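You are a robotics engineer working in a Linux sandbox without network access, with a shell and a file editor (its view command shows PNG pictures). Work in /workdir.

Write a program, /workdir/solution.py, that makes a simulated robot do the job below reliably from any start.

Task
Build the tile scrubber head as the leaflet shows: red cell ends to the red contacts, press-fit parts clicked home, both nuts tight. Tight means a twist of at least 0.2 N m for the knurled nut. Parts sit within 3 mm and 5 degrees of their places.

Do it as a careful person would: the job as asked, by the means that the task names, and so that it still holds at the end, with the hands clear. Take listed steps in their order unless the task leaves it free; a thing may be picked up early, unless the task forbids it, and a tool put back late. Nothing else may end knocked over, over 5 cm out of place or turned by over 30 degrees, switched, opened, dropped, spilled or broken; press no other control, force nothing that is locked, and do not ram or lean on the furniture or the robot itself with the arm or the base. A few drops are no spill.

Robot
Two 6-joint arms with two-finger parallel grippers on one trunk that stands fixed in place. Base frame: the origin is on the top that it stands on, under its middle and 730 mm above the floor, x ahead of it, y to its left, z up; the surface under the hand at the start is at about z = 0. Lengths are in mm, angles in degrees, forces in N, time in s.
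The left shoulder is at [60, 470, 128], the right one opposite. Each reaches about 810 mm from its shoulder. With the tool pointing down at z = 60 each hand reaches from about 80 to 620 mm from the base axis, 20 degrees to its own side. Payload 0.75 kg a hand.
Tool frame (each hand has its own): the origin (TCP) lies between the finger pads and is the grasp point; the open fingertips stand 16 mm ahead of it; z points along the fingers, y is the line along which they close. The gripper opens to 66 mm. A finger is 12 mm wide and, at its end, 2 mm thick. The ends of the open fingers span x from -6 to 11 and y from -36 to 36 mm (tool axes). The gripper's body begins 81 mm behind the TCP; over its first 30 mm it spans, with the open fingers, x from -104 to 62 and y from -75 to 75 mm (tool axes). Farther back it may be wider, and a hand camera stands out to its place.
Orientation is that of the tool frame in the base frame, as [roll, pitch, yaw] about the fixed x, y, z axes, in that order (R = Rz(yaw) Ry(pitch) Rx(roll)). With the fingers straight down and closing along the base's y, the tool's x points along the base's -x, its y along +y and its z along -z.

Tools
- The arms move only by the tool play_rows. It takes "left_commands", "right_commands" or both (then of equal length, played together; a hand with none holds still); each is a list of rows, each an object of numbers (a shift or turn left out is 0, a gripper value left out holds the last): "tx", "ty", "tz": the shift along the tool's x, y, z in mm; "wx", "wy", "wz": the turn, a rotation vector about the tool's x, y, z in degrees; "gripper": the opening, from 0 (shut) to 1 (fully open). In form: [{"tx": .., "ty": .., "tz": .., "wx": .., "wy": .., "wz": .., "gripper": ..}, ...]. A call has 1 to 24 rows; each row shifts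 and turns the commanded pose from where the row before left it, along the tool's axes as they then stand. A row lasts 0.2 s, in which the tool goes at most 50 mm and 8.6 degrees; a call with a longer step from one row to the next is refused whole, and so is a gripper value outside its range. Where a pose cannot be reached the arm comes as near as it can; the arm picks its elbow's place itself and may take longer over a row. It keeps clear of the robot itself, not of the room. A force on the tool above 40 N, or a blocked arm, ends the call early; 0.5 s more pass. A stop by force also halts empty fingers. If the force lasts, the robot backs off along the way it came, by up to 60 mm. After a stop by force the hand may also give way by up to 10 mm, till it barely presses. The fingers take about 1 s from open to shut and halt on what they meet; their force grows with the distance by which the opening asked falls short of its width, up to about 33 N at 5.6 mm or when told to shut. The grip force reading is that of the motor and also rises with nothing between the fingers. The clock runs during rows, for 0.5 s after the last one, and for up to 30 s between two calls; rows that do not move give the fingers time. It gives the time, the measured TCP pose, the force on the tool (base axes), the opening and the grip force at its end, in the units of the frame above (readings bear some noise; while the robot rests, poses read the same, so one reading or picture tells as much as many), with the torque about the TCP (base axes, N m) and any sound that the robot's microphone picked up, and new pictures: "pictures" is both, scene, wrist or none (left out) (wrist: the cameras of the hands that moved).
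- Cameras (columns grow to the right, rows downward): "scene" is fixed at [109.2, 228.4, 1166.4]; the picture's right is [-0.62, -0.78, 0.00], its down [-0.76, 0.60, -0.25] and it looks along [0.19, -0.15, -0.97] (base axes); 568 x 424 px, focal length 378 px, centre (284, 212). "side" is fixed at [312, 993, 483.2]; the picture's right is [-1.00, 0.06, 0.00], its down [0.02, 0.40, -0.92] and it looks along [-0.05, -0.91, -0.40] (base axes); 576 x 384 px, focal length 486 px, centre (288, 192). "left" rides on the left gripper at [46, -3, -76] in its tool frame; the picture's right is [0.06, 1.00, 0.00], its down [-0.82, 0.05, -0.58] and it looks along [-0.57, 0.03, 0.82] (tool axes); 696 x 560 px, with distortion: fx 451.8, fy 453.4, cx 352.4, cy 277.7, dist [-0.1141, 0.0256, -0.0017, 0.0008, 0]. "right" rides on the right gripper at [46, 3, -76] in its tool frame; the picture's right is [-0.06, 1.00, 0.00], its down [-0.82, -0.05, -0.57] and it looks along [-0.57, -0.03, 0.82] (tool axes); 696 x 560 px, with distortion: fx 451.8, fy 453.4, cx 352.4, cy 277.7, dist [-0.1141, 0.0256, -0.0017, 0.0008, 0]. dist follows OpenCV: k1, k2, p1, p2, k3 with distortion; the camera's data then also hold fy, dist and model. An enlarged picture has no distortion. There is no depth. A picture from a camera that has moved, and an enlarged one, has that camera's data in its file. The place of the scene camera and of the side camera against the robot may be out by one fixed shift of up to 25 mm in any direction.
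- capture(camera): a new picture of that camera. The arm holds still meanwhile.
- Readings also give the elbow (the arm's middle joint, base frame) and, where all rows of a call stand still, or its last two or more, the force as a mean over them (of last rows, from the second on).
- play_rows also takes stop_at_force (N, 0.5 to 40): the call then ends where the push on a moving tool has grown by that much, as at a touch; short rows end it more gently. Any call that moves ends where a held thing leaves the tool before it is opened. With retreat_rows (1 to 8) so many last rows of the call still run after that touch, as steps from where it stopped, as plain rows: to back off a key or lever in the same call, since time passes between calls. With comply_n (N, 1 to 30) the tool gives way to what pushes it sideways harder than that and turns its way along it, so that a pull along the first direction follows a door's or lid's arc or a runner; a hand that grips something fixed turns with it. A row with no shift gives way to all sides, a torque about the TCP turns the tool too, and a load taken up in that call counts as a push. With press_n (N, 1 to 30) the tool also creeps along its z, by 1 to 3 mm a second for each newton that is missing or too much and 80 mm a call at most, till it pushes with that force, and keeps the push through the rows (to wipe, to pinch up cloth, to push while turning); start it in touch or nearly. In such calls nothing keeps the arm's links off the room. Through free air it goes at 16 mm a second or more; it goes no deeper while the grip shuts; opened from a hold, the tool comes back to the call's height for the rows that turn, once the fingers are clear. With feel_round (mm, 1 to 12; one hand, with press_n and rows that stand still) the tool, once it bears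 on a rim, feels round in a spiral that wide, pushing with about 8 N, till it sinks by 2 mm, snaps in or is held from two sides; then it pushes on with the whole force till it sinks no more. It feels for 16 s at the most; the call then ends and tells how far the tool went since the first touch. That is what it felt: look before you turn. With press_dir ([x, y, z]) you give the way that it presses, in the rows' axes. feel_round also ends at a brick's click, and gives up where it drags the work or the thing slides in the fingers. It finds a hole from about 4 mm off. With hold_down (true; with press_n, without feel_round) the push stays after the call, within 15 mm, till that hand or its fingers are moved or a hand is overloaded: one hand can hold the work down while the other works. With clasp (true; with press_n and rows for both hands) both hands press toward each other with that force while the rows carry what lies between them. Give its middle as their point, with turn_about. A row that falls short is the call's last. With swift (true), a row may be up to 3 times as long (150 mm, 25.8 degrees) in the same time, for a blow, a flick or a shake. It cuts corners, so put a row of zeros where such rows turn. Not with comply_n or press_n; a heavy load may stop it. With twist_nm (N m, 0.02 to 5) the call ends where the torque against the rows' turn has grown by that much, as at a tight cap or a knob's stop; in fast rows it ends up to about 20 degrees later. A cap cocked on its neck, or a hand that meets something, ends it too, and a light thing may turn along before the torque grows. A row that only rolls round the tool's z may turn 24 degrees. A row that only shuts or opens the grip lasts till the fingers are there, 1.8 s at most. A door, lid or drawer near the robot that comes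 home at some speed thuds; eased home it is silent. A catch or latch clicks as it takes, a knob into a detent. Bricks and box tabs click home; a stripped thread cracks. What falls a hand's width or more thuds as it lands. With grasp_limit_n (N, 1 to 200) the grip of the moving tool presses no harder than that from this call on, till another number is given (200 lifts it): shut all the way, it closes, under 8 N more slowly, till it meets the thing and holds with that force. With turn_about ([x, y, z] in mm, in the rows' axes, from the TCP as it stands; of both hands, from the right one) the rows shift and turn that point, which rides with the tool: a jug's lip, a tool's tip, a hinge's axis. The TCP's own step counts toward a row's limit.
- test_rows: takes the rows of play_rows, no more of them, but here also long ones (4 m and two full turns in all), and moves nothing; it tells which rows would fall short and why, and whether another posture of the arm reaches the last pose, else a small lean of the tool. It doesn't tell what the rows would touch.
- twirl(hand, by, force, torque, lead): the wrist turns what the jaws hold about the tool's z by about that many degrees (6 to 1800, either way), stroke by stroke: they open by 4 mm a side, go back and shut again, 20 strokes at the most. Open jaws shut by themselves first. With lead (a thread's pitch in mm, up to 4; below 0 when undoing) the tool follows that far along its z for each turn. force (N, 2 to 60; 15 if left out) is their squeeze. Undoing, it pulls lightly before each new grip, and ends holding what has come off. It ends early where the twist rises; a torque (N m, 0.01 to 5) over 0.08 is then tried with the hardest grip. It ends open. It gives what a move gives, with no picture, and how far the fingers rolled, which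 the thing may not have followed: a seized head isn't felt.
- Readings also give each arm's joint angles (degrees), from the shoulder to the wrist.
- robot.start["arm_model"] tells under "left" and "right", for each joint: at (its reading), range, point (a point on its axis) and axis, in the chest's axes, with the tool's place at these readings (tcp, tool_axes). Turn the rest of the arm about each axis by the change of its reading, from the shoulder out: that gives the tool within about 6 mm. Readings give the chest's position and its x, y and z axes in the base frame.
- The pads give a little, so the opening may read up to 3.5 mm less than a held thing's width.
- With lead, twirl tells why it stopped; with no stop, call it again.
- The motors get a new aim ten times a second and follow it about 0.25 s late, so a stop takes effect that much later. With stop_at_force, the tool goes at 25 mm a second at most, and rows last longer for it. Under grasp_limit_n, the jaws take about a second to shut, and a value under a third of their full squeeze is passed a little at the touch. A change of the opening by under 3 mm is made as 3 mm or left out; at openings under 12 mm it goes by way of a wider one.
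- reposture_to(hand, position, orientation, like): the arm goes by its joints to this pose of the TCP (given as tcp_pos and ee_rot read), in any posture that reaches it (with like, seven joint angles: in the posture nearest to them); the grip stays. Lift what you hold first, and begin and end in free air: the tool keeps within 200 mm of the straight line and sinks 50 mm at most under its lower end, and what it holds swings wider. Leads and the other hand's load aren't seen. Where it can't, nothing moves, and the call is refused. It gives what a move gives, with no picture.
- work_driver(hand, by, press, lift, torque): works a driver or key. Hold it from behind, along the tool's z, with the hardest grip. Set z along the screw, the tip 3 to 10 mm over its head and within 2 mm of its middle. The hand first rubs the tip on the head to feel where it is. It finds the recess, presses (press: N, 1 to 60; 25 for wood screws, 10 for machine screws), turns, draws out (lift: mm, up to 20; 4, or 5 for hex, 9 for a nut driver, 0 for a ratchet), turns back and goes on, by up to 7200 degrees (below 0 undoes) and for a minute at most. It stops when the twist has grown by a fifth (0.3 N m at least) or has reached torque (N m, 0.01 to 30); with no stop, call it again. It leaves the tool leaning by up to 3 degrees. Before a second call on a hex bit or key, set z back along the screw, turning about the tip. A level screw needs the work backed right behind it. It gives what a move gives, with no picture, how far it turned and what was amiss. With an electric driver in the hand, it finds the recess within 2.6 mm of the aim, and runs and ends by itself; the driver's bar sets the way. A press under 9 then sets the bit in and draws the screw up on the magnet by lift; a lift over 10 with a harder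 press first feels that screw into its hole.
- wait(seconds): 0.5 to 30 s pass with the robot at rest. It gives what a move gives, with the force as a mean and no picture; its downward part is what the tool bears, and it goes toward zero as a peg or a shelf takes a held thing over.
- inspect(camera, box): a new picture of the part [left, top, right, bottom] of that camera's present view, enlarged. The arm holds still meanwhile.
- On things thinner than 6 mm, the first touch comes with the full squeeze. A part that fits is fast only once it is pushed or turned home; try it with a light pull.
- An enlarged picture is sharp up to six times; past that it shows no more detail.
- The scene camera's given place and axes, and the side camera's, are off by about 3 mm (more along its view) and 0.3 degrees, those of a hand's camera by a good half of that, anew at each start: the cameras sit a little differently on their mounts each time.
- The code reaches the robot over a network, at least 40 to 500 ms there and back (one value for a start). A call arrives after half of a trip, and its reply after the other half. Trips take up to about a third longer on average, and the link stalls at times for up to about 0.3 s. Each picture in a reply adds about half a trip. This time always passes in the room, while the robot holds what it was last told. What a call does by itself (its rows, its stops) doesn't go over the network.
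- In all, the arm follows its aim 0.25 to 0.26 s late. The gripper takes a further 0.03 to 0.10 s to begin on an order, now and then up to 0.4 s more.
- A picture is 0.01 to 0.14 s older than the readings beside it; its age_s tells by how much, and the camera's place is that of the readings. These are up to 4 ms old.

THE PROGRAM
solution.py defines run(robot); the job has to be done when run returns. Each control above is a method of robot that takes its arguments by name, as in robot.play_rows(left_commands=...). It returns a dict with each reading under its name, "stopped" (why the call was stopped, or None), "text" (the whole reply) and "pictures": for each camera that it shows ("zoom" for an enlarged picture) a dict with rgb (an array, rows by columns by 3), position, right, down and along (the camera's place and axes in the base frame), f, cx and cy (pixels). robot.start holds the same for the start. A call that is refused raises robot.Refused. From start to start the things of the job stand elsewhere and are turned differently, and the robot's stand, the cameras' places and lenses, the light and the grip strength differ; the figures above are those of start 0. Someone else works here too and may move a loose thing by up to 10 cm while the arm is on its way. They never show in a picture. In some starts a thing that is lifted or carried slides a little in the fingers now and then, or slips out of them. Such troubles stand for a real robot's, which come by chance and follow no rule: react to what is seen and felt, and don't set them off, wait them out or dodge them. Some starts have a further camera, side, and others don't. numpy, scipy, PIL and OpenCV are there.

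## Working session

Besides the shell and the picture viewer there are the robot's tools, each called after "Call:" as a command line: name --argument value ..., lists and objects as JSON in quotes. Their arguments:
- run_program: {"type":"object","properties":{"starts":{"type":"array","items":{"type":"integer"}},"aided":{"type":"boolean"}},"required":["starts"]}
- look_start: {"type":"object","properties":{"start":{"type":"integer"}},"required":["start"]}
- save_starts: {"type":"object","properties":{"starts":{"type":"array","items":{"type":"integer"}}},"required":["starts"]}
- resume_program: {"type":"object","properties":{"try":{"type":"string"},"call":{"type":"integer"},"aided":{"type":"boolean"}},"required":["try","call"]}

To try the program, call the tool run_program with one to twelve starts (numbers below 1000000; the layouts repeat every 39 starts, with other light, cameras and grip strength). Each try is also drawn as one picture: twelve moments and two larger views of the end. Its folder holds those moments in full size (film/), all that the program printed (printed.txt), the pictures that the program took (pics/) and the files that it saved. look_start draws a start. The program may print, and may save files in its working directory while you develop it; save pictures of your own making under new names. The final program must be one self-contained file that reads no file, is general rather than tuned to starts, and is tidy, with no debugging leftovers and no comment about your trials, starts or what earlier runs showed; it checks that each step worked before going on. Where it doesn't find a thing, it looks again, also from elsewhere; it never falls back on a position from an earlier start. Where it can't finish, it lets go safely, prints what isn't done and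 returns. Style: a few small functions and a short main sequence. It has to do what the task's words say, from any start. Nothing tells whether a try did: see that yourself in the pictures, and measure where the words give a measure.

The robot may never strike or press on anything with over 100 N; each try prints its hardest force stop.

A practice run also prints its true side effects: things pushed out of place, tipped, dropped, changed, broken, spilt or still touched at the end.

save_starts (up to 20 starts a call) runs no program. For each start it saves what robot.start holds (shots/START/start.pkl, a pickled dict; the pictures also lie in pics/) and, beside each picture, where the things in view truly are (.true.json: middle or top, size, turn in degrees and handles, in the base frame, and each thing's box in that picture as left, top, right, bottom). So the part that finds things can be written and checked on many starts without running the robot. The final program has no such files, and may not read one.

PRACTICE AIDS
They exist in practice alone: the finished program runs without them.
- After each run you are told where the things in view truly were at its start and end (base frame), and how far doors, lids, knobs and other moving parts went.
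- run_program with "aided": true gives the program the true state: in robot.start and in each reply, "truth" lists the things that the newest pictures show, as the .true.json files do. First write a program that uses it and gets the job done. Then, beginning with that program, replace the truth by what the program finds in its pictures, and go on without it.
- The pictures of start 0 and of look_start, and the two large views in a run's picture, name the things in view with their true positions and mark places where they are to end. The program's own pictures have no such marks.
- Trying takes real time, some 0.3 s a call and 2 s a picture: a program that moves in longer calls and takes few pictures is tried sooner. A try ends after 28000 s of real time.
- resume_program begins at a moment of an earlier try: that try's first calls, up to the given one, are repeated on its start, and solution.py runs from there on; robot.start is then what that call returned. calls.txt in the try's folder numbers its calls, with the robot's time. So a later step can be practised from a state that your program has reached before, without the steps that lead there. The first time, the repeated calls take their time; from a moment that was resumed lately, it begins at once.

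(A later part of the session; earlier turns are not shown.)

```bash
cd /workdir && wc src/*.py && cat src/i_work.py
```

```text
   121    542   4286 src/a_geom.py
   140    860   7017 src/b_shape.py
   221   1515  12432 src/c_view.py
   168   1331  10275 src/d_parts.py
   185   1410  10850 src/e_find.py
   334   2381  19130 src/f_arm.py
   131    944   7701 src/g_plan.py
   318   2233  18559 src/h_bench.py
   376   2407  18848 src/i_work.py
    61    249   2233 src/z_main.py
  2055  13872 111331 total
# ---------------------------------------------------------------- taking a part

def turned_spread(rotation, shift, angle):
    """Covariance for standard deviations that are given along turned axes."""
    axes = np.kron(np.eye(2), rotation[:3, :3])
    return axes @ variance(shift, angle) @ axes.T


def standing_off(arm, tool, ground):
    """A pose from which the hand's camera overlooks the place of a grip."""
    tools = np.array([shifted(tool, up * UP - back * tool[:3, 2]) for up, back in ((25, 45), (50, 15), (10, 45), (42, 0), (30, 0))])
    costs = posture_costs(arm, tools).clip(0, 50) + np.arange(len(tools)) + 60 * (headroom(ground.roomy, tools, BODY_POINTS) < 6)
    return tools[costs.argmin()]


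def approach(bench, part, route):
    """Brings a hand over a loose part and measures it; gives the arm, the grip's pose and its width."""
    cost, arm, tool, width = route.pick(part.pose)
    for loyalty in (3, 100):
        planned = np.isfinite(cost)
        if planned:
            bench.use(arm)
            ground = bench.grounds()[arm]
            arm.travel(ground.roomy, arm.solve(standing_off(arm, tool, ground)), OPEN)
        else:
            arm = bench.overlook(part.middle, 190)
        if not bench.sight(arm, part, thorough=True):
            bench.phantoms.append(part)
            bench.loose.remove(part)
            raise Setback("the part is not where it was seen")
        cost, arm, tool, width = route.pick(part.pose, (arm, tool), loyalty)
        if planned and arm is bench.busy and np.isfinite(cost):
            return arm, tool, width
    raise Setback("no hand can take the part where it lies")


def housing_moved(bench, arm):
    """Whether the hand's picture fails to show the housing in its nest."""
    tool, known = arm.tool(), (arm.errors, arm.spread)
    moved = not bench.register(arm, bench.hand_view(arm)) or norm(gap(tool, arm.tool())[:3]) > 5
    arm.errors, arm.spread = known
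    return moved


def lift(bench, arm):
    """Lifts the part in the hand. It is left where it was if it does not come, or if it is a press fit and brings the housing along."""
    kind, low = arm.load.kind, arm.tool()
    wedged = any(norm(apply(low @ arm.hold - seat.pose, kind.middle)) < 11 for seat in bench.seats if seat.clicks and seat.kind is kind)
    try:
        arm.let_go(None, 24)
    finally:
        rise = (arm.tool() - low)[2, 3]
        if arm.load and (rise < 7 or wedged and housing_moved(bench, arm)):
            arm.dip(max(rise, 0), 0)
            arm.let_go(arm.width + 7, 25)
            raise Setback("the part is stuck")


def pick(bench, part, route):
    """Takes a loose part; gives the arm that holds it."""
    arm, tool, width = approach(bench, part, route)
    before = part.pose
    rise = np.clip(apply(before, part.kind.corners)[:, 2].max() + 3 - apply(tool, (PAD, 0, TIP))[2], 9, 24)
    arm.travel(bench.grounds()[arm].roomy, arm.solve(shifted(tool, rise * UP)), min(width + 22, OPEN))
    if not bench.sight(arm, part, thorough=False):
        raise Setback("the part has moved")
    tool = matched(part.kind, part.pose, before) @ inv(before) @ tool
    arm.set_fingers(width + 10)
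    arm.settle(shifted(tool, rise * UP), (3.5, 3, 20))
    arm.follow(arm.line(tool, 8))
    arm.settle(tool, (2.2, 2.2, 1.7))
    arm.set_fingers(0)
    if not width - 4.5 < arm.width < width + 7:
        raise Setback("the fingers missed the part")
    hold = inv(arm.tool()) @ part.pose
    arm.load, arm.source, arm.hold = part, arm.tool(), shifted(hold, (0, (inv(tool) @ part.pose)[1, 3] - hold[1, 3], 0))
    bench.loose.remove(part)
    lift(bench, arm)
    check_way_round(arm, bench.hand_view(arm))
    return arm


def clearer(fit, other):
    """Whether a fit is clearly more like the picture than another."""
    return fit.evidence > 1.2 * max(other.evidence, 0) + 4


def check_hold(arm, view, doubt, screens=()):
    """Measures how the part sits in the fingers; doubt is about how far (mm) it may have slid. It swings most readily about the pinch."""
    kind, tool = arm.load.kind, arm.tool()
    view.screens = arm.fingers() + list(screens)
    pose, pinch = tool @ arm.hold, tool @ frame((PAD, 0, TIP - 6))
    swung = np.array([pinch @ frame(rotation=ry(angle)) @ inv(pinch) @ pose for angle in sorted(range(-48, 49, 6), key=abs)])
    swing = gap(pose, swung[1]) / 2
    spread = turned_spread(tool, (1, 0.4, 1), (1, 1.5, 1.5)) + np.outer(swing, swing)
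    fit = polish(view, kind, pose, np.linalg.inv(spread * doubt ** 2))
    if fit.score < 0.5 or kind.radius < 40:
        wider = search(view, kind, view.likeness(kind.colours), swung, 8.0, np.linalg.inv(turned_spread(tool, (3, 1, 3), (2, 6, 4))), 5)
        wider.evidence -= 6 * abs(apply(wider.pose - pose, kind.middle) @ tool[:3, 1])
        fit = wider if clearer(wider, fit) else fit
    if fit.score > 0.3:
        arm.hold = inv(tool) @ matched(kind, fit.pose, pose)
    return fit


def check_way_round(arm, view):
    """Measures the hold on a part just taken, and turns it end for end if that is clearly more like the picture."""
    kind, fit = arm.load.kind, check_hold(arm, view, 1.5)
    if len(kind.rests) > 1:
        other = polish(view, kind, kind.flipped(arm.tool() @ arm.hold, arm.width), firmness(1, 2))
        if clearer(other, fit):
            arm.hold = inv(arm.tool()) @ other.pose


def set_down(bench, arm, placing):
    """Lays the part in the hand down at this pose."""
    part = arm.load
    arm.travel(bench.grounds()[arm].roomy, arm.solve(shifted(placing, 12 * UP) @ inv(arm.hold)))
    check_hold(arm, bench.hand_view(arm), 0.7)
    arm.follow(arm.line(shifted(placing, -2 * UP) @ inv(arm.hold), 3), push=3, free=False)
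    part.pose = placing
    bench.loose.append(part)
    arm.let_go(arm.width + 14, 20)


def put_back(bench, arm):
    """Lays the part in the hand down where it was taken, however it has slid since."""
    placing, corners = arm.source @ arm.hold, arm.load.kind.corners
    overhang = apply(arm.load.pose, corners)[:, 2].min() - apply(placing, corners)[:, 2].min()
    set_down(bench, arm, shifted(placing, max(overhang, 0) * UP))


def free_spot(bench, part):
    """A place for the part on the table before the board, with room round it and not too near the trunk."""
    size, others = part.kind.radius, [other for other in bench.loose if other is not part]
    spots = np.array(box([min(-212, -170 - size)], range(-240, 241, 30), [TABLE]))
    crowd = sum(norm(spots - other.middle) < other.kind.radius + max(size, 90) for other in others)
    astray = np.abs(np.abs(spots[:, 1] + bench.origin[1]) - max(60, 1.45 * size))
    return spots[np.argmin(100 * crowd + astray + norm(spots - part.middle) / 10)]


# ---------------------------------------------------------------- seating a part

def measure(bench, arm, placing):
    """How far the part in the hand is from a placing in the assembly, from fresh pictures. The plate blinds the hand's camera."""
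    view, kind = bench.hand_view(arm), arm.load.kind
    if kind is not PLATE:
        bench.register(arm, view)
    check_hold(arm, view, 0.7, [(bench.assembly(), np.eye(4), -0.3)])
    if kind is PLATE:
        bench.watch(arm)
    pose = arm.tool() @ arm.hold
    if norm(gap(pose, matched(kind, placing, pose))[3:]) > 11:
        raise Setback("the part has swung in the fingers")
    return apply(pose - placing, kind.middle)


def line_up(bench, arm, seat, mouth):
    """Holds the part so that a dip of the arm brings it into the mouth of its seat; gives its height over the mouth."""
    kind, foot = seat.kind, frame(seat.kind.middle * (seat.kind is CELL))
    arm.travel(bench.grounds()[arm].roomy, arm.raised(arm.solve(mouth @ inv(arm.hold)), 12))
    for attempt in range(8):
        height = measure(bench, arm, mouth)[2]
        landing = arm.tool(arm.raised(arm.joints, -height)) @ arm.hold
        miss = gap(landing @ foot, matched(kind, mouth, landing) @ foot)
        askew = math.radians(0.45 * kind.radius * abs(miss[5]) + min(0.4 * kind.radius, 14) * norm(miss[3:5]))
        if norm(miss[:2]) + askew < seat.play + 0.15 * attempt and -1.5 < height < 14:
            return height
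        hover = arm.tool(arm.raised(arm.solve(mouth @ inv(arm.hold)), 5))
        arm.stroke(hover, (arm.hold @ foot)[:3, 3], min(1.3, 40 / kind.radius), look=True)
    raise Setback("the part does not come to rest over its seat")


def wiggle(arm, placing, radius, push):
    """Leads the part round a small circle about a nearby placing while the arm pushes down."""
    goal = placing @ inv(arm.hold)
    circuit = [shifted(goal, radius * np.array([math.cos(angle), math.sin(angle), 0])) for angle in np.arange(9) * math.pi / 3]
    arm.follow(arm.solve(np.array([*circuit, goal])), push=push, free=False, look=True)


def entered(arm, seat, miss):
    """Whether a part that is this far from the mouth of its seat has found its way in. A press fit stops soon after."""
    if seat.clicks and seat.kind is not MOTOR:
        return arm.clicked or miss[2] < -1.5 or norm(miss[:2]) < seat.play
    return miss[2] < -3 and (norm(miss[:2]) < 1.3 or miss[2] < 0.5 - min(seat.depth, 8))


def enter(bench, arm, seat, placing):
    """Brings the part in the hand into the mouth of its seat; gives how far it is from the seat."""
    mouth, way = shifted(placing, seat.depth * UP), min(seat.depth, 8)
    for radius in (1.2, 1.8, 2.4):
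        arm.dip(line_up(bench, arm, seat, mouth) + way, 2)
        miss = measure(bench, arm, mouth)
        if not entered(arm, seat, miss):
            wiggle(arm, shifted(mouth, -way * UP), radius, 2)
            miss = measure(bench, arm, mouth)
        if entered(arm, seat, miss):
            return miss + seat.depth * UP
        arm.let_go(None, 12)
    raise Setback("the part does not go into its seat")


def slide_home(bench, arm, seat, placing, miss):
    """Slides the part down its seat as far as a light push takes it. Of a cell, the higher end counts."""
    lying, enough = seat.kind is CELL, seat.slack - 1
    height_of = lambda miss: miss[2] + lying * seat.kind.radius * abs((arm.tool() @ arm.hold)[2, 2])
    height = height_of(miss)
    for _ in range(math.ceil(height / 10) + 1):
        if height > enough and not arm.clicked:
            goal = shifted(placing, max(height - 12, -1) * UP)
            arm.follow(arm.line(goal @ inv(arm.hold), 4), push=4, free=False, look=True)
            last, height = height, height_of(measure(bench, arm, placing))
            if height > max(last - 2, enough) and not arm.clicked:
                wiggle(arm, goal, 1.2, 6)
                height = height_of(measure(bench, arm, placing))
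    if height > seat.slack:
        raise Setback("the part does not go down its seat")


def seen_at(bench, arm, seat, heights):
    """The part that the hand's picture shows at about one of these heights over its seat; None if it shows what the part would hide."""
    view, kind, rest, place = bench.hand_view(arm), seat.kind, bench.assembly(seat.part), np.eye(4)
    poses, shown = [shifted(seat.pose, height * UP) for height in heights], []
    view.screens += [(kind.rough, pose, 2.0) for pose in (poses[0], poses[-1])]
    bench.register(arm, view, seat.part)
    view.screens = [*arm.fingers(), (rest, place, -0.3)]
    across, stiffness = unit(np.cross(UP, seat.pose[:3, 3] - view.pose[:3, 3])), firmness((0.6, 0.6, 1.5), (2, 2, 1))
    reaches = np.maximum(view.scale_at(seat.pose[:3, 3]) * np.array([1.5, 1]), 2.5)
    starts = [shifted(pose, aside * across) for pose in poses for aside in (-1.4, 0, 1.4)]
    fits = sorted((refine(view, kind.rough, start, start, stiffness, reaches) for start in starts), key=lambda fit: -fit.evidence)
    fit = max((polish(view, kind, fit.pose, stiffness) for fit in fits[:3]), key=lambda fit: fit.evidence)
    for screens in ([], [(kind.rough, fit.pose, 0)]):
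        view.screens = arm.fingers() + screens
        shown.append(max(refine(view, rest, place, place, firmness(0.3, 0.1), (2,)).evidence, 0))
    return Part(kind, matched(kind, fit.pose, seat.pose)) if fit.score > 0.35 and fit.evidence > shown[0] - shown[1] else None


def confirm(bench, arm, seat):
    """Looks whether a part sits in the seat, as deep as a light push takes it; one that is stuck on the way counts as loose."""
    part = seen_at(bench, arm, seat, np.arange(-THREAD * (seat.kind is NUT), seat.depth + 2, 2))
    if part:
        miss = gap(seat.pose, part.pose)
        bench.loose = [other for other in bench.loose if norm(other.middle - part.middle) > 12]
        if miss[2] < seat.slack and norm(miss[3:]) < 4.5:
            seat.part = part if seat.clicks or seat.kind is NUT else Part(seat.kind, seat.pose)
        else:
            bench.loose.append(part)


def insert(bench, arm, seat, placing):
    """Brings the part in the hand to its seat, presses it if the fingers have room to, lets go and checks that it stays there."""
    part, arm.sounds, seat.tried = arm.load, "", True
    try:
        slide_home(bench, arm, seat, placing, enter(bench, arm, seat, placing))
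        if seat.clicks and seat.kind is not MOTOR:
            arm.press()
    except Setback:
        if not arm.clicked:
            raise
    if arm.clicked:
        part.pose, seat.part, seat.clicked = seat.pose, part, True
    else:
        part.pose = arm.tool() @ arm.hold
        bench.loose.append(part)
    arm.let_go(arm.width + 7, 25)
    if not seat.part:
        confirm(bench, arm, seat)
    if not seat.part:
        raise Setback("the part did not stay in its seat")


def bring(bench, seat):
    """Takes a part of the seat's kind, sets it down and takes it anew till it is held the right way, and seats it."""
    arm = bench.busy if bench.busy and bench.busy.load else None
    if not arm:
        bench.find(seat.kind)
    part = arm.load if arm else min((part for part in bench.loose if part.kind is seat.kind), key=lambda part: norm(part.middle - seat.pose[:3, 3]))
    route, seat.tried = Route(seat, bench.grounds(part), free_spot(bench, part)), seat.tried or part.in_housing
    for _ in range(5):
        arm = arm if arm and arm.load else pick(bench, part, route)
        placing, final = route.place(arm)
        if final:
            return insert(bench, arm, seat, placing)
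        set_down(bench, arm, placing)
    raise Setback("the part could not be turned the right way up")


def upright(arm, tip, bend):
    """The most upright pose with the fingertips at this point in which the elbow is bent by at least so many degrees."""
    leaning = lambda tilt: frame(tip, heading_to(arm, tip) @ ry(180 - tilt)) @ frame(-TIP * UP)
    return leaning(np.interp(bend, arm.solve(np.array([*map(leaning, range(40))]))[:, 2], range(40)))


def tamp(bench, seat):
    """Pushes a press fit home with the fingertips; on the motor they straddle the shaft. One that stays high counts as loose."""
    shaft = 11 * (seat.kind is MOTOR)
    top = np.r_[seat.part.middle[:2], apply(seat.part.pose, seat.kind.corners)[:, 2].max() - shaft]
    arm = max(bench.arms, key=lambda arm: tilt_of(upright(arm, top, 50)) + 8 * (arm is bench.busy))
    over = shifted(upright(arm, top, 50) @ frame((-6, 0, 0)), 7 * UP)
    bench.use(arm)
    arm.travel(bench.grounds()[arm].roomy, arm.raised(arm.solve(over), 12), shaft)
    bench.register(arm, bench.hand_view(arm))
    arm.settle(over, (1.8, 1.8, 4))
    arm.sounds = ""
    arm.dip(apply(arm.tool() - over, TIP * UP)[2] + 9, 2, look=False)
    arm.press()
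    arm.let_go(None, 24)
    part = None if arm.clicked or shaft else seen_at(bench, bench.overlook(top, 190), seat, np.arange(0, seat.depth + 2, 2))
    if arm.clicked or shaft or part and (part.pose - seat.pose)[2, 3] < 2:
        seat.part.pose, seat.clicked = seat.pose, True
    else:
        bench.loose.append(part or seat.part)
        seat.part, seat.tried = None, False
        raise Setback("the part does not click home")


# ---------------------------------------------------------------- screwing a nut down

# A way of turning: its degrees in all and in each row, where along the pads the nut is held, the squeeze, and the twist that ends it.
Turning = collections.namedtuple("Turning", "stroke pace pivot squeeze twist")
QUICK, SLOW, PROOF = Turning(300, 24, 0, 12, 0.15), Turning(126, 6, PAD, FULL_GRIP, 0.25), Turning(42, 2, PAD, FULL_GRIP, 0.3)


def nut_height(seat):
    """How high the nut was over the plate when last seen."""
    return (seat.part.pose - seat.pose)[2, 3] + THREAD


def sight_nut(bench, arm, seat):
    """Measures the nut anew. It can go missing only till it has caught the thread."""
    part = seen_at(bench, arm, seat, np.arange(-1, nut_height(seat) + 2.5, 1.5) - THREAD)
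    if part:
        seat.part.pose = frame(part.pose[:3, 3])
    elif nut_height(seat) > THREAD - 2.5:
        seat.part = None
        raise Setback("the nut is not on its stud")


def astride(arm, seat, turning):
    """The pose from which the fingers round the nut begin this way of turning."""
    tip = apply(seat.part.pose, (6.3 - 0.4 * nut_height(seat)) * UP)
    return upright(arm, tip, 35) @ frame(rotation=rz(-turning.stroke / 2)) @ frame((-turning.pivot, 0, 0))


def tighten(bench, arm, seat, turning):
    """Turns the nut, quickly at first and slowly near the plate, till the twist ends a stroke and also the next, with a fresh grip."""
    trim = np.zeros(3)
    for _ in range(24):
        start = astride(arm, seat, turning)
        arm.settle(start, (1.8, 1.8, 3))
        arm.roll(arm.solve(shifted(start, trim)), 0, *turning[:3], grasp_limit_n=turning.squeeze, twist_nm=turning.twist)
        if arm.width < 22:
            raise Setback("the fingers slipped off the nut")
        if arm.reply["stopped"] and turning is PROOF:
            return
        turning = PROOF if arm.reply["stopped"] else QUICK if nut_height(seat) > 2 else SLOW
        joints = arm.solve(shifted(astride(arm, seat, turning), trim))
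        arm.roll(joints, 35, arm.side * (joints - arm.aim)[5], 24, look=True)
        sight_nut(bench, arm, seat)
        trim = np.clip(trim + 0.4 * np.clip((astride(arm, seat, turning) - arm.tool())[:3, 3], -4, 4), -6, 6)
    raise Setback("the nut does not get tight")


def screw_down(bench, seat):
    """Screws the nut tight and looks whether it is down on the plate."""
    turning = QUICK if nut_height(seat) > 1.2 else SLOW
    arm = max(bench.arms, key=lambda arm: tilt_of(astride(arm, seat, turning)) + 2 * (arm is bench.busy))
    bench.use(arm)
    arm.travel(bench.grounds()[arm].roomy, arm.raised(arm.solve(astride(arm, seat, turning)), 15), 35)
    sight_nut(bench, arm, seat)
    tighten(bench, arm, seat, turning)
    arm.let_go(35, 25)
    sight_nut(bench, arm, seat)
    if nut_height(seat) > 1.5:
        raise Setback("the nut is stuck above the plate")
    seat.part.pose = shifted(seat.pose, -THREAD * UP)
```

```bash
cd /workdir && cat src/f_arm.py
```

```text
# ---------------------------------------------------------------- the arms

OPEN, TIP, PAD = 66.0, 15.6, 3.3  # widest opening; the fingertips' place along the tool's z, and their middle along its x
FULL_GRIP = 200
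PARK = np.array([99.0, -17, 106, 0, 91, -90])
LOWEST, HIGHEST = np.array([[-60, -45, 25, -100, 25, -155], [140, 66, 150, 100, 122, 155]])
LAGS = np.array([[-0.2, -2.5, -0.75, -0.2, -0.27, -0.22], [0.2, -0.25, 0.05, 0.2, 0.27, 0.22]])  # aim less joint, falling and rising
TRUST = np.array([0.25, 0.5, 0.15, 0.25, 0.25, 0.25])  # share of a joint's miss that is put down to its lag
STROKE = np.array([0.25, 0.7, 1.0, 0.5, 0.5, 0.5])  # degrees of travel after which it trails evenly
SPRING = np.array([6.0, 5.4, 5.0, 1.5, 1.0, 0.5])  # N m for each degree
LASTING = np.array([1, 1, 1, 3, 3, 3, 15, 15, 4.0])  # spread of the errors in the joints' zeros and the stand's place
PASSING = np.array([0.1, 0.15, 0.15, 0.25, 0.25, 0.25])  # spread of the joint errors that change with the posture
FINGER_SECTIONS = np.array([(TIP, -1.7, 8.5, 1.2), (-42, -13, 21, 21), (-45, -20, 27, 23), (-52, -24, 29, 24), (-76, -20, 20, 24)])


class Setback(Exception):
    """A step went wrong in a way that a fresh try may mend."""


def finger_shape(side):
    shape, sections = Shape(), [box((x0, x1), (0, side * thick), [z]) for z, x0, x1, thick in FINGER_SECTIONS]
    return shape.solid(sections[0] + sections[1]).solid(sum(sections[1:], []))


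def fingertips(width):
    """The outline of both fingertips as the hand's camera sees it."""
    shape = Shape(1.0).solid(box((0, 1), (0, 1), (-101, -100)))
    for side in (-1, 1):
        near, far = (8.54, side * width / 2, TIP), (-1.66, side * width / 2, TIP)
        shape.line(near, far, weight=2).line(far, (-7.7, far[1], -20)).line(near, (16.33, near[1] + side * 13.2, -20))
    return shape


def lattice(spacing, *spans):
    """Points on the surface of a box."""
    points = np.array(box(*(np.linspace(low, high, math.ceil((high - low) / spacing) + 1) for low, high in spans)))
    return points[(np.isclose(points, points.min(axis=0)) | np.isclose(points, points.max(axis=0))).any(axis=1)]


def finger_points():
    """Points round both shut fingers."""
    rims = []
    for z in (TIP, 12, 8, 4, 0, -5, -10, -16, -22, -28, -35, -45, -52, -64):
        x0, x1, thick = (np.interp(-z, -FINGER_SECTIONS[:, 0], column) for column in FINGER_SECTIONS.T[1:])
        rim = lattice(5 if z > -25 else 9, (x0, x1), (0.01, thick))
        rims += [np.c_[rim * (1, side), np.full(len(rim), z)] for side in (-1, 1)]
    return np.vstack(rims).astype(np.float32)


FINGERS, FINGER_POINTS = [finger_shape(-1), finger_shape(1)], finger_points()
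BODY_POINTS = np.vstack([lattice(14, (-33, 33), (-76, 76), (-102, -74)), lattice(14, (38, 62), (-22, 22), (-96, -73)),
                         lattice(21, (-120, -60), (-37, 37), (-138, -93)),
                         *(circle(38, z, (0, 0), 10) for z in range(-240, -110, 25))]).astype(np.float32)


def headroom(terrain, tools, points, opening=0.0):
    """The least height over the terrain of points that ride with the tool; the opening spreads them along its y."""
    tools = tools.astype(np.float32)
    spread = np.sign(points[:, 1]) * np.asarray(opening, np.float32)[..., None] / 2
    return terrain.clearance(points @ tools[..., :3, :3].swapaxes(-1, -2) + tools[..., None, :3, 3]
                             + spread[..., None] * tools[..., None, :3, 1])


def burden(joints):
    """How the arm's reach scales each joint's lag."""
    reach = math.sin(math.radians(joints[1] + 11)) + math.sin(math.radians(joints[1] + joints[2]))
    return np.array([1, 0.25 + 0.42 * reach, 1, 1, 1, 1])


def row_between(start, end):
    local = inv(start) @ end
    return dict(zip(("tx", "ty", "tz", "wx", "wy", "wz"), np.r_[local[:3, 3], turn_of(local)].round(5).tolist()))


def eased(count):
    return (1 - np.cos(np.linspace(0, math.pi, count + 1)[1:, None])) / 2


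class Arm:
    """One arm: where its tool truly is, as pictures have shown, and how to aim its soft joints."""

    def __init__(self, robot, hand):
        self.robot, self.hand, self.side = robot, hand, SIDE[hand]
        self.origin = np.zeros(3)
        self.errors, self.spread = np.zeros(15), np.diag(np.r_[LASTING, PASSING] ** 2)
        self.joints = inverse(hand, self.read_pose(robot.start))
        self.aim, self.lags = self.joints, LAGS.copy()
        self.load = self.hold = self.source = None
        self.astray, self.sounds = True, ""
        self.take(robot.start)
        self.mount = self.true_mount(robot.start["pictures"][hand])

    def read_pose(self, reply):
        return frame(reply[f"{self.hand}_tcp_pos"], Rotation.from_euler("xyz", reply[f"{self.hand}_ee_rot"], degrees=True).as_matrix())

    def take(self, reply):
        joints = inverse(self.hand, self.read_pose(reply))
        kept = np.r_[np.ones(9), np.full(6, 0.9 * math.exp(-norm(joints - self.joints) / 20))]
        self.errors = self.errors * kept
        self.spread = self.spread * np.outer(kept, kept) + np.diag((1 - kept ** 2) * np.r_[LASTING, PASSING] ** 2)
        self.reply, self.joints, self.width = reply, joints, reply[f"{self.hand}_gripper_width"]
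        self.sounds += str(reply.get("heard") or "")

    @property
    def clicked(self):
        """Whether something has clicked home, and not come out again, since the sounds were last cleared."""
        return self.sounds.rfind("snap") > self.sounds.rfind("pop")

    def true_mount(self, picture):
        """The camera's pose in the tool's frame, set right by the fingertips in its picture."""
        view, tips = View(picture, inv(self.read_pose(self.reply)) @ camera_pose(picture)), fingertips(self.width)
        starts = [frame(view.pose[:3, :3] @ [*shift / view.scale_at(UP * TIP), depth])
                  for _, shift in best_shifts(view, tips, np.eye(4), 30, 2, 4) for depth in (-3, 0, 3)]
        fit = max((refine(view, tips, start, np.eye(4), firmness(1.7, 0.15), (8, 6, 4, 3, 2)) for start in starts), key=lambda f: f.score)
        return inv(fit.pose) @ view.pose if fit.score > 0.5 else view.pose

    # -- where the tool is

    def tool(self, joints=None):
        """The tool's true pose in the world at these joint readings, or at the present ones."""
        joints = (self.joints if joints is None else joints) + self.errors[:6] + self.errors[9:]
        return shifted(forward(self.hand, joints)[0], self.errors[6:9] - self.origin)

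    def solve(self, poses):
        """The joint readings at which the tool truly has these poses."""
        return inverse(self.hand, frame(self.origin - self.errors[6:9]) @ poses) - self.errors[:6] - self.errors[9:]

    def levers(self, point):
        """How each of the errors moves a point that rides with the tool."""
        joints = jacobian(self.hand, self.joints + self.errors[:6], point + self.origin - self.errors[6:9])
        return np.hstack([joints, np.eye(6, 3), joints])

    def doubt(self, pose):
        """Covariance of where a thing that truly has this pose appears to the hand's camera."""
        levers = self.levers(pose[:3, 3])
        return levers @ self.spread @ levers.T

    def learn(self, fit, pose, spread):
        """Takes in a fit of a thing whose pose is known to within spread; gives the thing's likeliest pose."""
        levers, total = self.levers(pose[:3, 3]), self.doubt(pose) + spread
        pose = nudged(pose, spread @ np.linalg.solve(total, gap(pose, fit.pose)))
        gain, seen = self.spread @ levers.T @ np.linalg.inv(self.doubt(pose)), inv(self.tool()) @ fit.pose
        for _ in range(3):
            self.errors = self.errors + gain @ gap(self.tool() @ seen, pose)
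        shrink = np.linalg.solve(fit.information @ total + np.eye(6), fit.information)
        self.spread = self.spread - self.spread @ levers.T @ shrink @ levers @ self.spread
        return pose

    def fingers(self):
        """The fingers, as screens for a view."""
        return [(shape, self.tool() @ frame((0, side * self.width / 2, 0)), 1.2) for shape, side in zip(FINGERS, (-1, 1))]

    # -- moving

    def play(self, aims, opening=None, at=0, look=False, **options):
        """Sends the aim through these joint angles, setting the opening at one of them; with look, it ends in a picture."""
        rows, pose = [], forward(self.hand, self.aim)[0]
        for number, aim in enumerate([*aims, *aims[-1:] * look]):
            start, step = pose, gap(pose, forward(self.hand, aim)[0])
            count = int(max(norm(step[:3]) / 49, norm(step[3:]) / 8.4)) + 1
            for index in range(count):
                last, pose = pose, nudged(start, step * (index + 1) / count)
                rows.append(row_between(last, pose))
            if opening is not None and number == at:
                rows[-count]["gripper"] = float(np.clip(opening / OPEN, 0, 1))
        for first in range(0, len(rows), 24):
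            self.send(rows[first:first + 24], look and first + 24 >= len(rows), **options)
        self.aim = aims[-1]

    def send(self, rows, look, **options):
        """Plays rows. After a stop the aim is known only roughly, and the arm counts as astray."""
        self.take(self.robot.play_rows(**{f"{self.hand}_commands": rows}, pictures="wrist" if look else "none", **options))
        stop = self.reply["stopped"] or ""
        if stop:
            self.aim, self.astray = self.joints, True
        if self.load and (self.width < 2.5 or "left the tool" in stop):
            self.load, stop = None, "the part slipped out of the fingers"
        if stop and "torque grew" not in stop:
            raise Setback(stop)

    def reposture(self, joints):
        """Goes to these joint angles through free air, and so sets the aim afresh."""
        pose = forward(self.hand, joints)[0]
        self.take(self.robot.reposture_to(hand=self.hand, position=pose[:3, 3].tolist(), like=np.insert(joints, 2, 0).tolist(),
                                          orientation=Rotation.from_matrix(pose[:3, :3]).as_euler("xyz", degrees=True).tolist()))
        self.aim, self.astray = joints, False

    def lag(self, joints, way):
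        """How far the aim has to lead joints that turn these ways (1, -1, or 0 at rest) against friction and weight."""
        return (self.lags[0] * (1 - way) + self.lags[1] * (1 + way)) / 2 * burden(joints)

    def lead(self, path, lead, push=0.0):
        """The aims that draw the joints along a path, from the lead that they have, with a downward push (N); and the last ways."""
        aims, last, way = [], self.joints, np.zeros(6)
        bearing = -math.degrees(1e-3) * self.levers(apply(self.tool(), (0, 0, TIP)))[2, :6] / SPRING
        for joints in path:
            way = np.where(np.abs(joints - last) > 0.01, np.sign(joints - last), way)
            wanted = self.lag(joints, way) + push * bearing
            if np.abs(wanted - lead).max() > 0.9:
                aims.append(last + lead + 0.8 * (wanted - lead))
            aims.append(joints + wanted)
            last, lead = joints, wanted
        return aims, way

    def follow(self, path, opening=None, push=0.0, free=True, look=False):
        """Leads the joints along a path; in free air, where they end tells of their lags."""
        aims, way = self.lead(path, self.aim - self.joints, push)
        self.play(aims, opening, look=look)
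        if free and not self.astray:
            miss = np.array([way < 0, way > 0]) * TRUST * np.clip(path[-1] - self.joints, -1, 1) / burden(self.joints)
            self.lags = LAGS + np.clip(0.96 * (self.lags - LAGS) + miss, -0.7, 0.7)

    def line(self, goal, stride):
        """The joint path of a straight move of the tool, with at most stride millimetres a row."""
        start = self.tool()
        step = gap(start, goal)
        shares = eased(max(2, math.ceil(1.5 * max(norm(step[:3]) / stride, norm(step[3:]) / 7))))
        return self.solve(np.array([nudged(start, step * share) for share in shares]))

    def stroke(self, goal, point=(0, 0, TIP), lean=1.3, look=False):
        """Brings a point of the tool down on its place in a nearby pose. The elbow moves in jerks: it stays if the tool may lean so far."""
        end, weights = self.solve(goal), np.array([20, 20, 20, 1, 1, 1])[:, None]
        levers = jacobian(self.hand, end + self.errors[:6], apply(goal, point) + self.origin - self.errors[6:9])
        others = np.linalg.lstsq(np.delete(weights * levers, 2, axis=1), -(weights * levers)[:, 2], rcond=None)[0]
        sparing = np.insert(others, 2, 1) * (self.joints - end)[2]
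        if norm(levers[3:] @ sparing) < lean:
            end = end + sparing
        change = end - self.joints
        stroke = np.sign(change) * STROKE * (np.abs(change) > 0.12 * STROKE)
        stroke[1] = STROKE[1]
        end = np.where(stroke == 0, self.joints, end)
        way_there = np.linspace(self.joints, end - stroke, math.ceil(np.abs(change).max() / 2) + 1)[1:]
        self.follow([*way_there, end - 0.6 * stroke, end - 0.2 * stroke, end], look=look)

    def settle(self, goal, within, look=False):
        """Makes up to three strokes, till the fingertips are that near (along x, y, z) to where a nearby pose has them."""
        for _ in range(3):
            if norm(apply(goal - self.tool(), (0, 0, TIP)) / within) > 1:
                self.stroke(goal, look=look)

    def raised(self, joints, height):
        """These joint angles, with the tool that much higher by a turn of the shoulder alone."""
        return joints + np.eye(6)[1] * height / jacobian(self.hand, joints, forward(self.hand, joints)[0][:3, 3])[2, 1]

    def rising(self, joints, height):
        """The joint path of a lift: straight up, or by the shoulder alone where the arm would stretch too far."""
        heights = height * eased(max(2, math.ceil(height / 6)))
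        path = self.solve(np.array([shifted(self.tool(joints), rise * UP) for rise in heights]))
        return path if path[-1, 2] > 32 else self.raised(joints, heights)

    def dip(self, depth, push, look=True):
        """Lowers the tool by the shoulder alone, with a push (N) on top."""
        self.follow(np.linspace(self.joints, self.raised(self.joints, -depth), math.ceil(depth / 2) + 2)[1:], push=push, free=False, look=look)

    def press(self):
        """Pushes down, harder and harder, till something clicks. A stop by force only ends that push."""
        load = self.load
        for push in itertools.takewhile(lambda _: not self.clicked, (9, 15, 21, 27, 15, 48, 15, 62)):
            try:
                self.dip(1, push, look=False)
            except Setback:
                if self.load is not load:
                    raise

    def let_go(self, opening, rise):
        """Takes all push off the joints, opens the fingers that far, lifts the hand and looks."""
        rest = self.lag(self.joints, 0)
        lift, _ = self.lead(self.rising(self.joints, rise), rest)
        self.load = None if opening is not None else self.load
        self.play([(self.aim + self.joints + rest) / 2, self.joints + rest, self.joints + rest, *lift], opening, at=2, look=True, grasp_limit_n=FULL_GRIP)

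    def set_fingers(self, opening):
        self.play([self.aim], opening)

    def roll(self, joints, opening, angle, pace, pivot=0.0, look=False, **options):
        """Aims at these joint angles, bar the last, sets the fingers and rolls about the z through (pivot, 0) at pace degrees a row."""
        count = int(abs(angle) / pace - 1e-6) + 1
        start = forward(self.hand, np.r_[(joints + self.lag(joints, 0))[:5], self.aim[5]])[0]
        step = frame((pivot, 0, 0), rz(angle / count)) @ frame((-pivot, 0, 0))
        rows = [row_between(forward(self.hand, self.aim)[0], start), {"gripper": opening / OPEN}, *[row_between(np.eye(4), step)] * count]
        self.aim = inverse(self.hand, start @ np.linalg.matrix_power(step, count))
        self.send(rows + [{"wz": 0.0}] * look, look, **options)

    def picture(self):
        """The hand's picture from the last move, or else a new one."""
        if self.hand not in (self.reply.get("pictures") or {}):
            self.send([{"tz": 0.0}], True)
        return self.reply["pictures"][self.hand]

    def margin(self, terrain, tools, opening):
        """The least height over the terrain of the hand and its load, at each of these tool poses."""
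        heights = [headroom(terrain, tools, FINGER_POINTS, opening), headroom(terrain, tools, BODY_POINTS)]
        if self.load:
            heights.append(headroom(terrain, tools, apply(self.hold, self.load.kind.skin).astype(np.float32)))
        return np.min(heights, axis=0)

    def way_up(self, terrain, joints, opening):
        """Joint path from a pose straight up till the hand and its load are in the clear."""
        rise = min(6 - float(self.margin(terrain, self.tool(joints), opening)), 120)
        return [joints, *self.rising(joints, rise)] if rise > 0 else [joints]

    def travel(self, terrain, goal, opening=None, look=True):
        """Goes up, over and down to these joint angles, well clear of the terrain."""
        width = max(self.width, opening or 0)
        up, down = self.way_up(terrain, self.joints, self.width), self.way_up(terrain, goal, width)[::-1]
        options = []
        for lift in (0, 3, 6, 10, 15, 21, 28, 36):
            corners = [up[-1], *(end - np.eye(6)[1] * np.clip(end[1] - PARK[1], 0, lift) for end in (up[-1], down[0])), down[0]]
            path = self.paced(corners, 0.3)
            tools = np.array([self.tool(joints) for joints in path])
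            room = np.minimum(self.margin(terrain, tools, width), self.margin(BLANKET, tools, width)).clip(-80)
            wanted = [room[end] + 0.3 * norm(tools[:, :3, 3] - tools[end, :3, 3]) + 0.3 * norm(path - path[end]) for end in (0, -1)]
            options.append(((np.minimum(np.minimum(*wanted), 22) - room).max(), corners))
            if options[-1][0] < 1.5:
                break
        over = min(options, key=lambda option: option[0])[1]
        rise, fall = (list(self.paced(leg, 0.3)) if len(leg) > 1 else [] for leg in (up, down))
        if rise and opening is not None:
            self.follow(rise, free=False)
        self.follow([*rise * (opening is None), *self.paced(over, 0.97), *fall, goal], opening, look=look)

    def paced(self, corners, pace):
        """The rows of a joint path, at that share of the top speed, with an eased start and end."""
        dense = np.vstack([corners[0], *(np.linspace(a, b, int(norm(b - a) / 6) + 2)[1:] for a, b in zip(corners, corners[1:]))])
        tools = [forward(self.hand, joints)[0] for joints in dense]
        steps = np.array([gap(a, b) for a, b in zip(tools, tools[1:])])
        rows = np.r_[0, np.cumsum(np.maximum(norm(steps[:, :3]) / 45, norm(steps[:, 3:]) / 8.2) / pace + 1e-6)]
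        speeds = np.minimum(np.arange(1, math.ceil(rows[-1]) + 3) / 2.5, 1)
        times = np.cumsum(np.minimum(speeds, speeds[::-1]))
        return np.column_stack([np.interp(times * rows[-1] / times[-1], rows, column) for column in dense.T])


BLANKET = Terrain([])
BLANKET.heights[:] = 40.0
```

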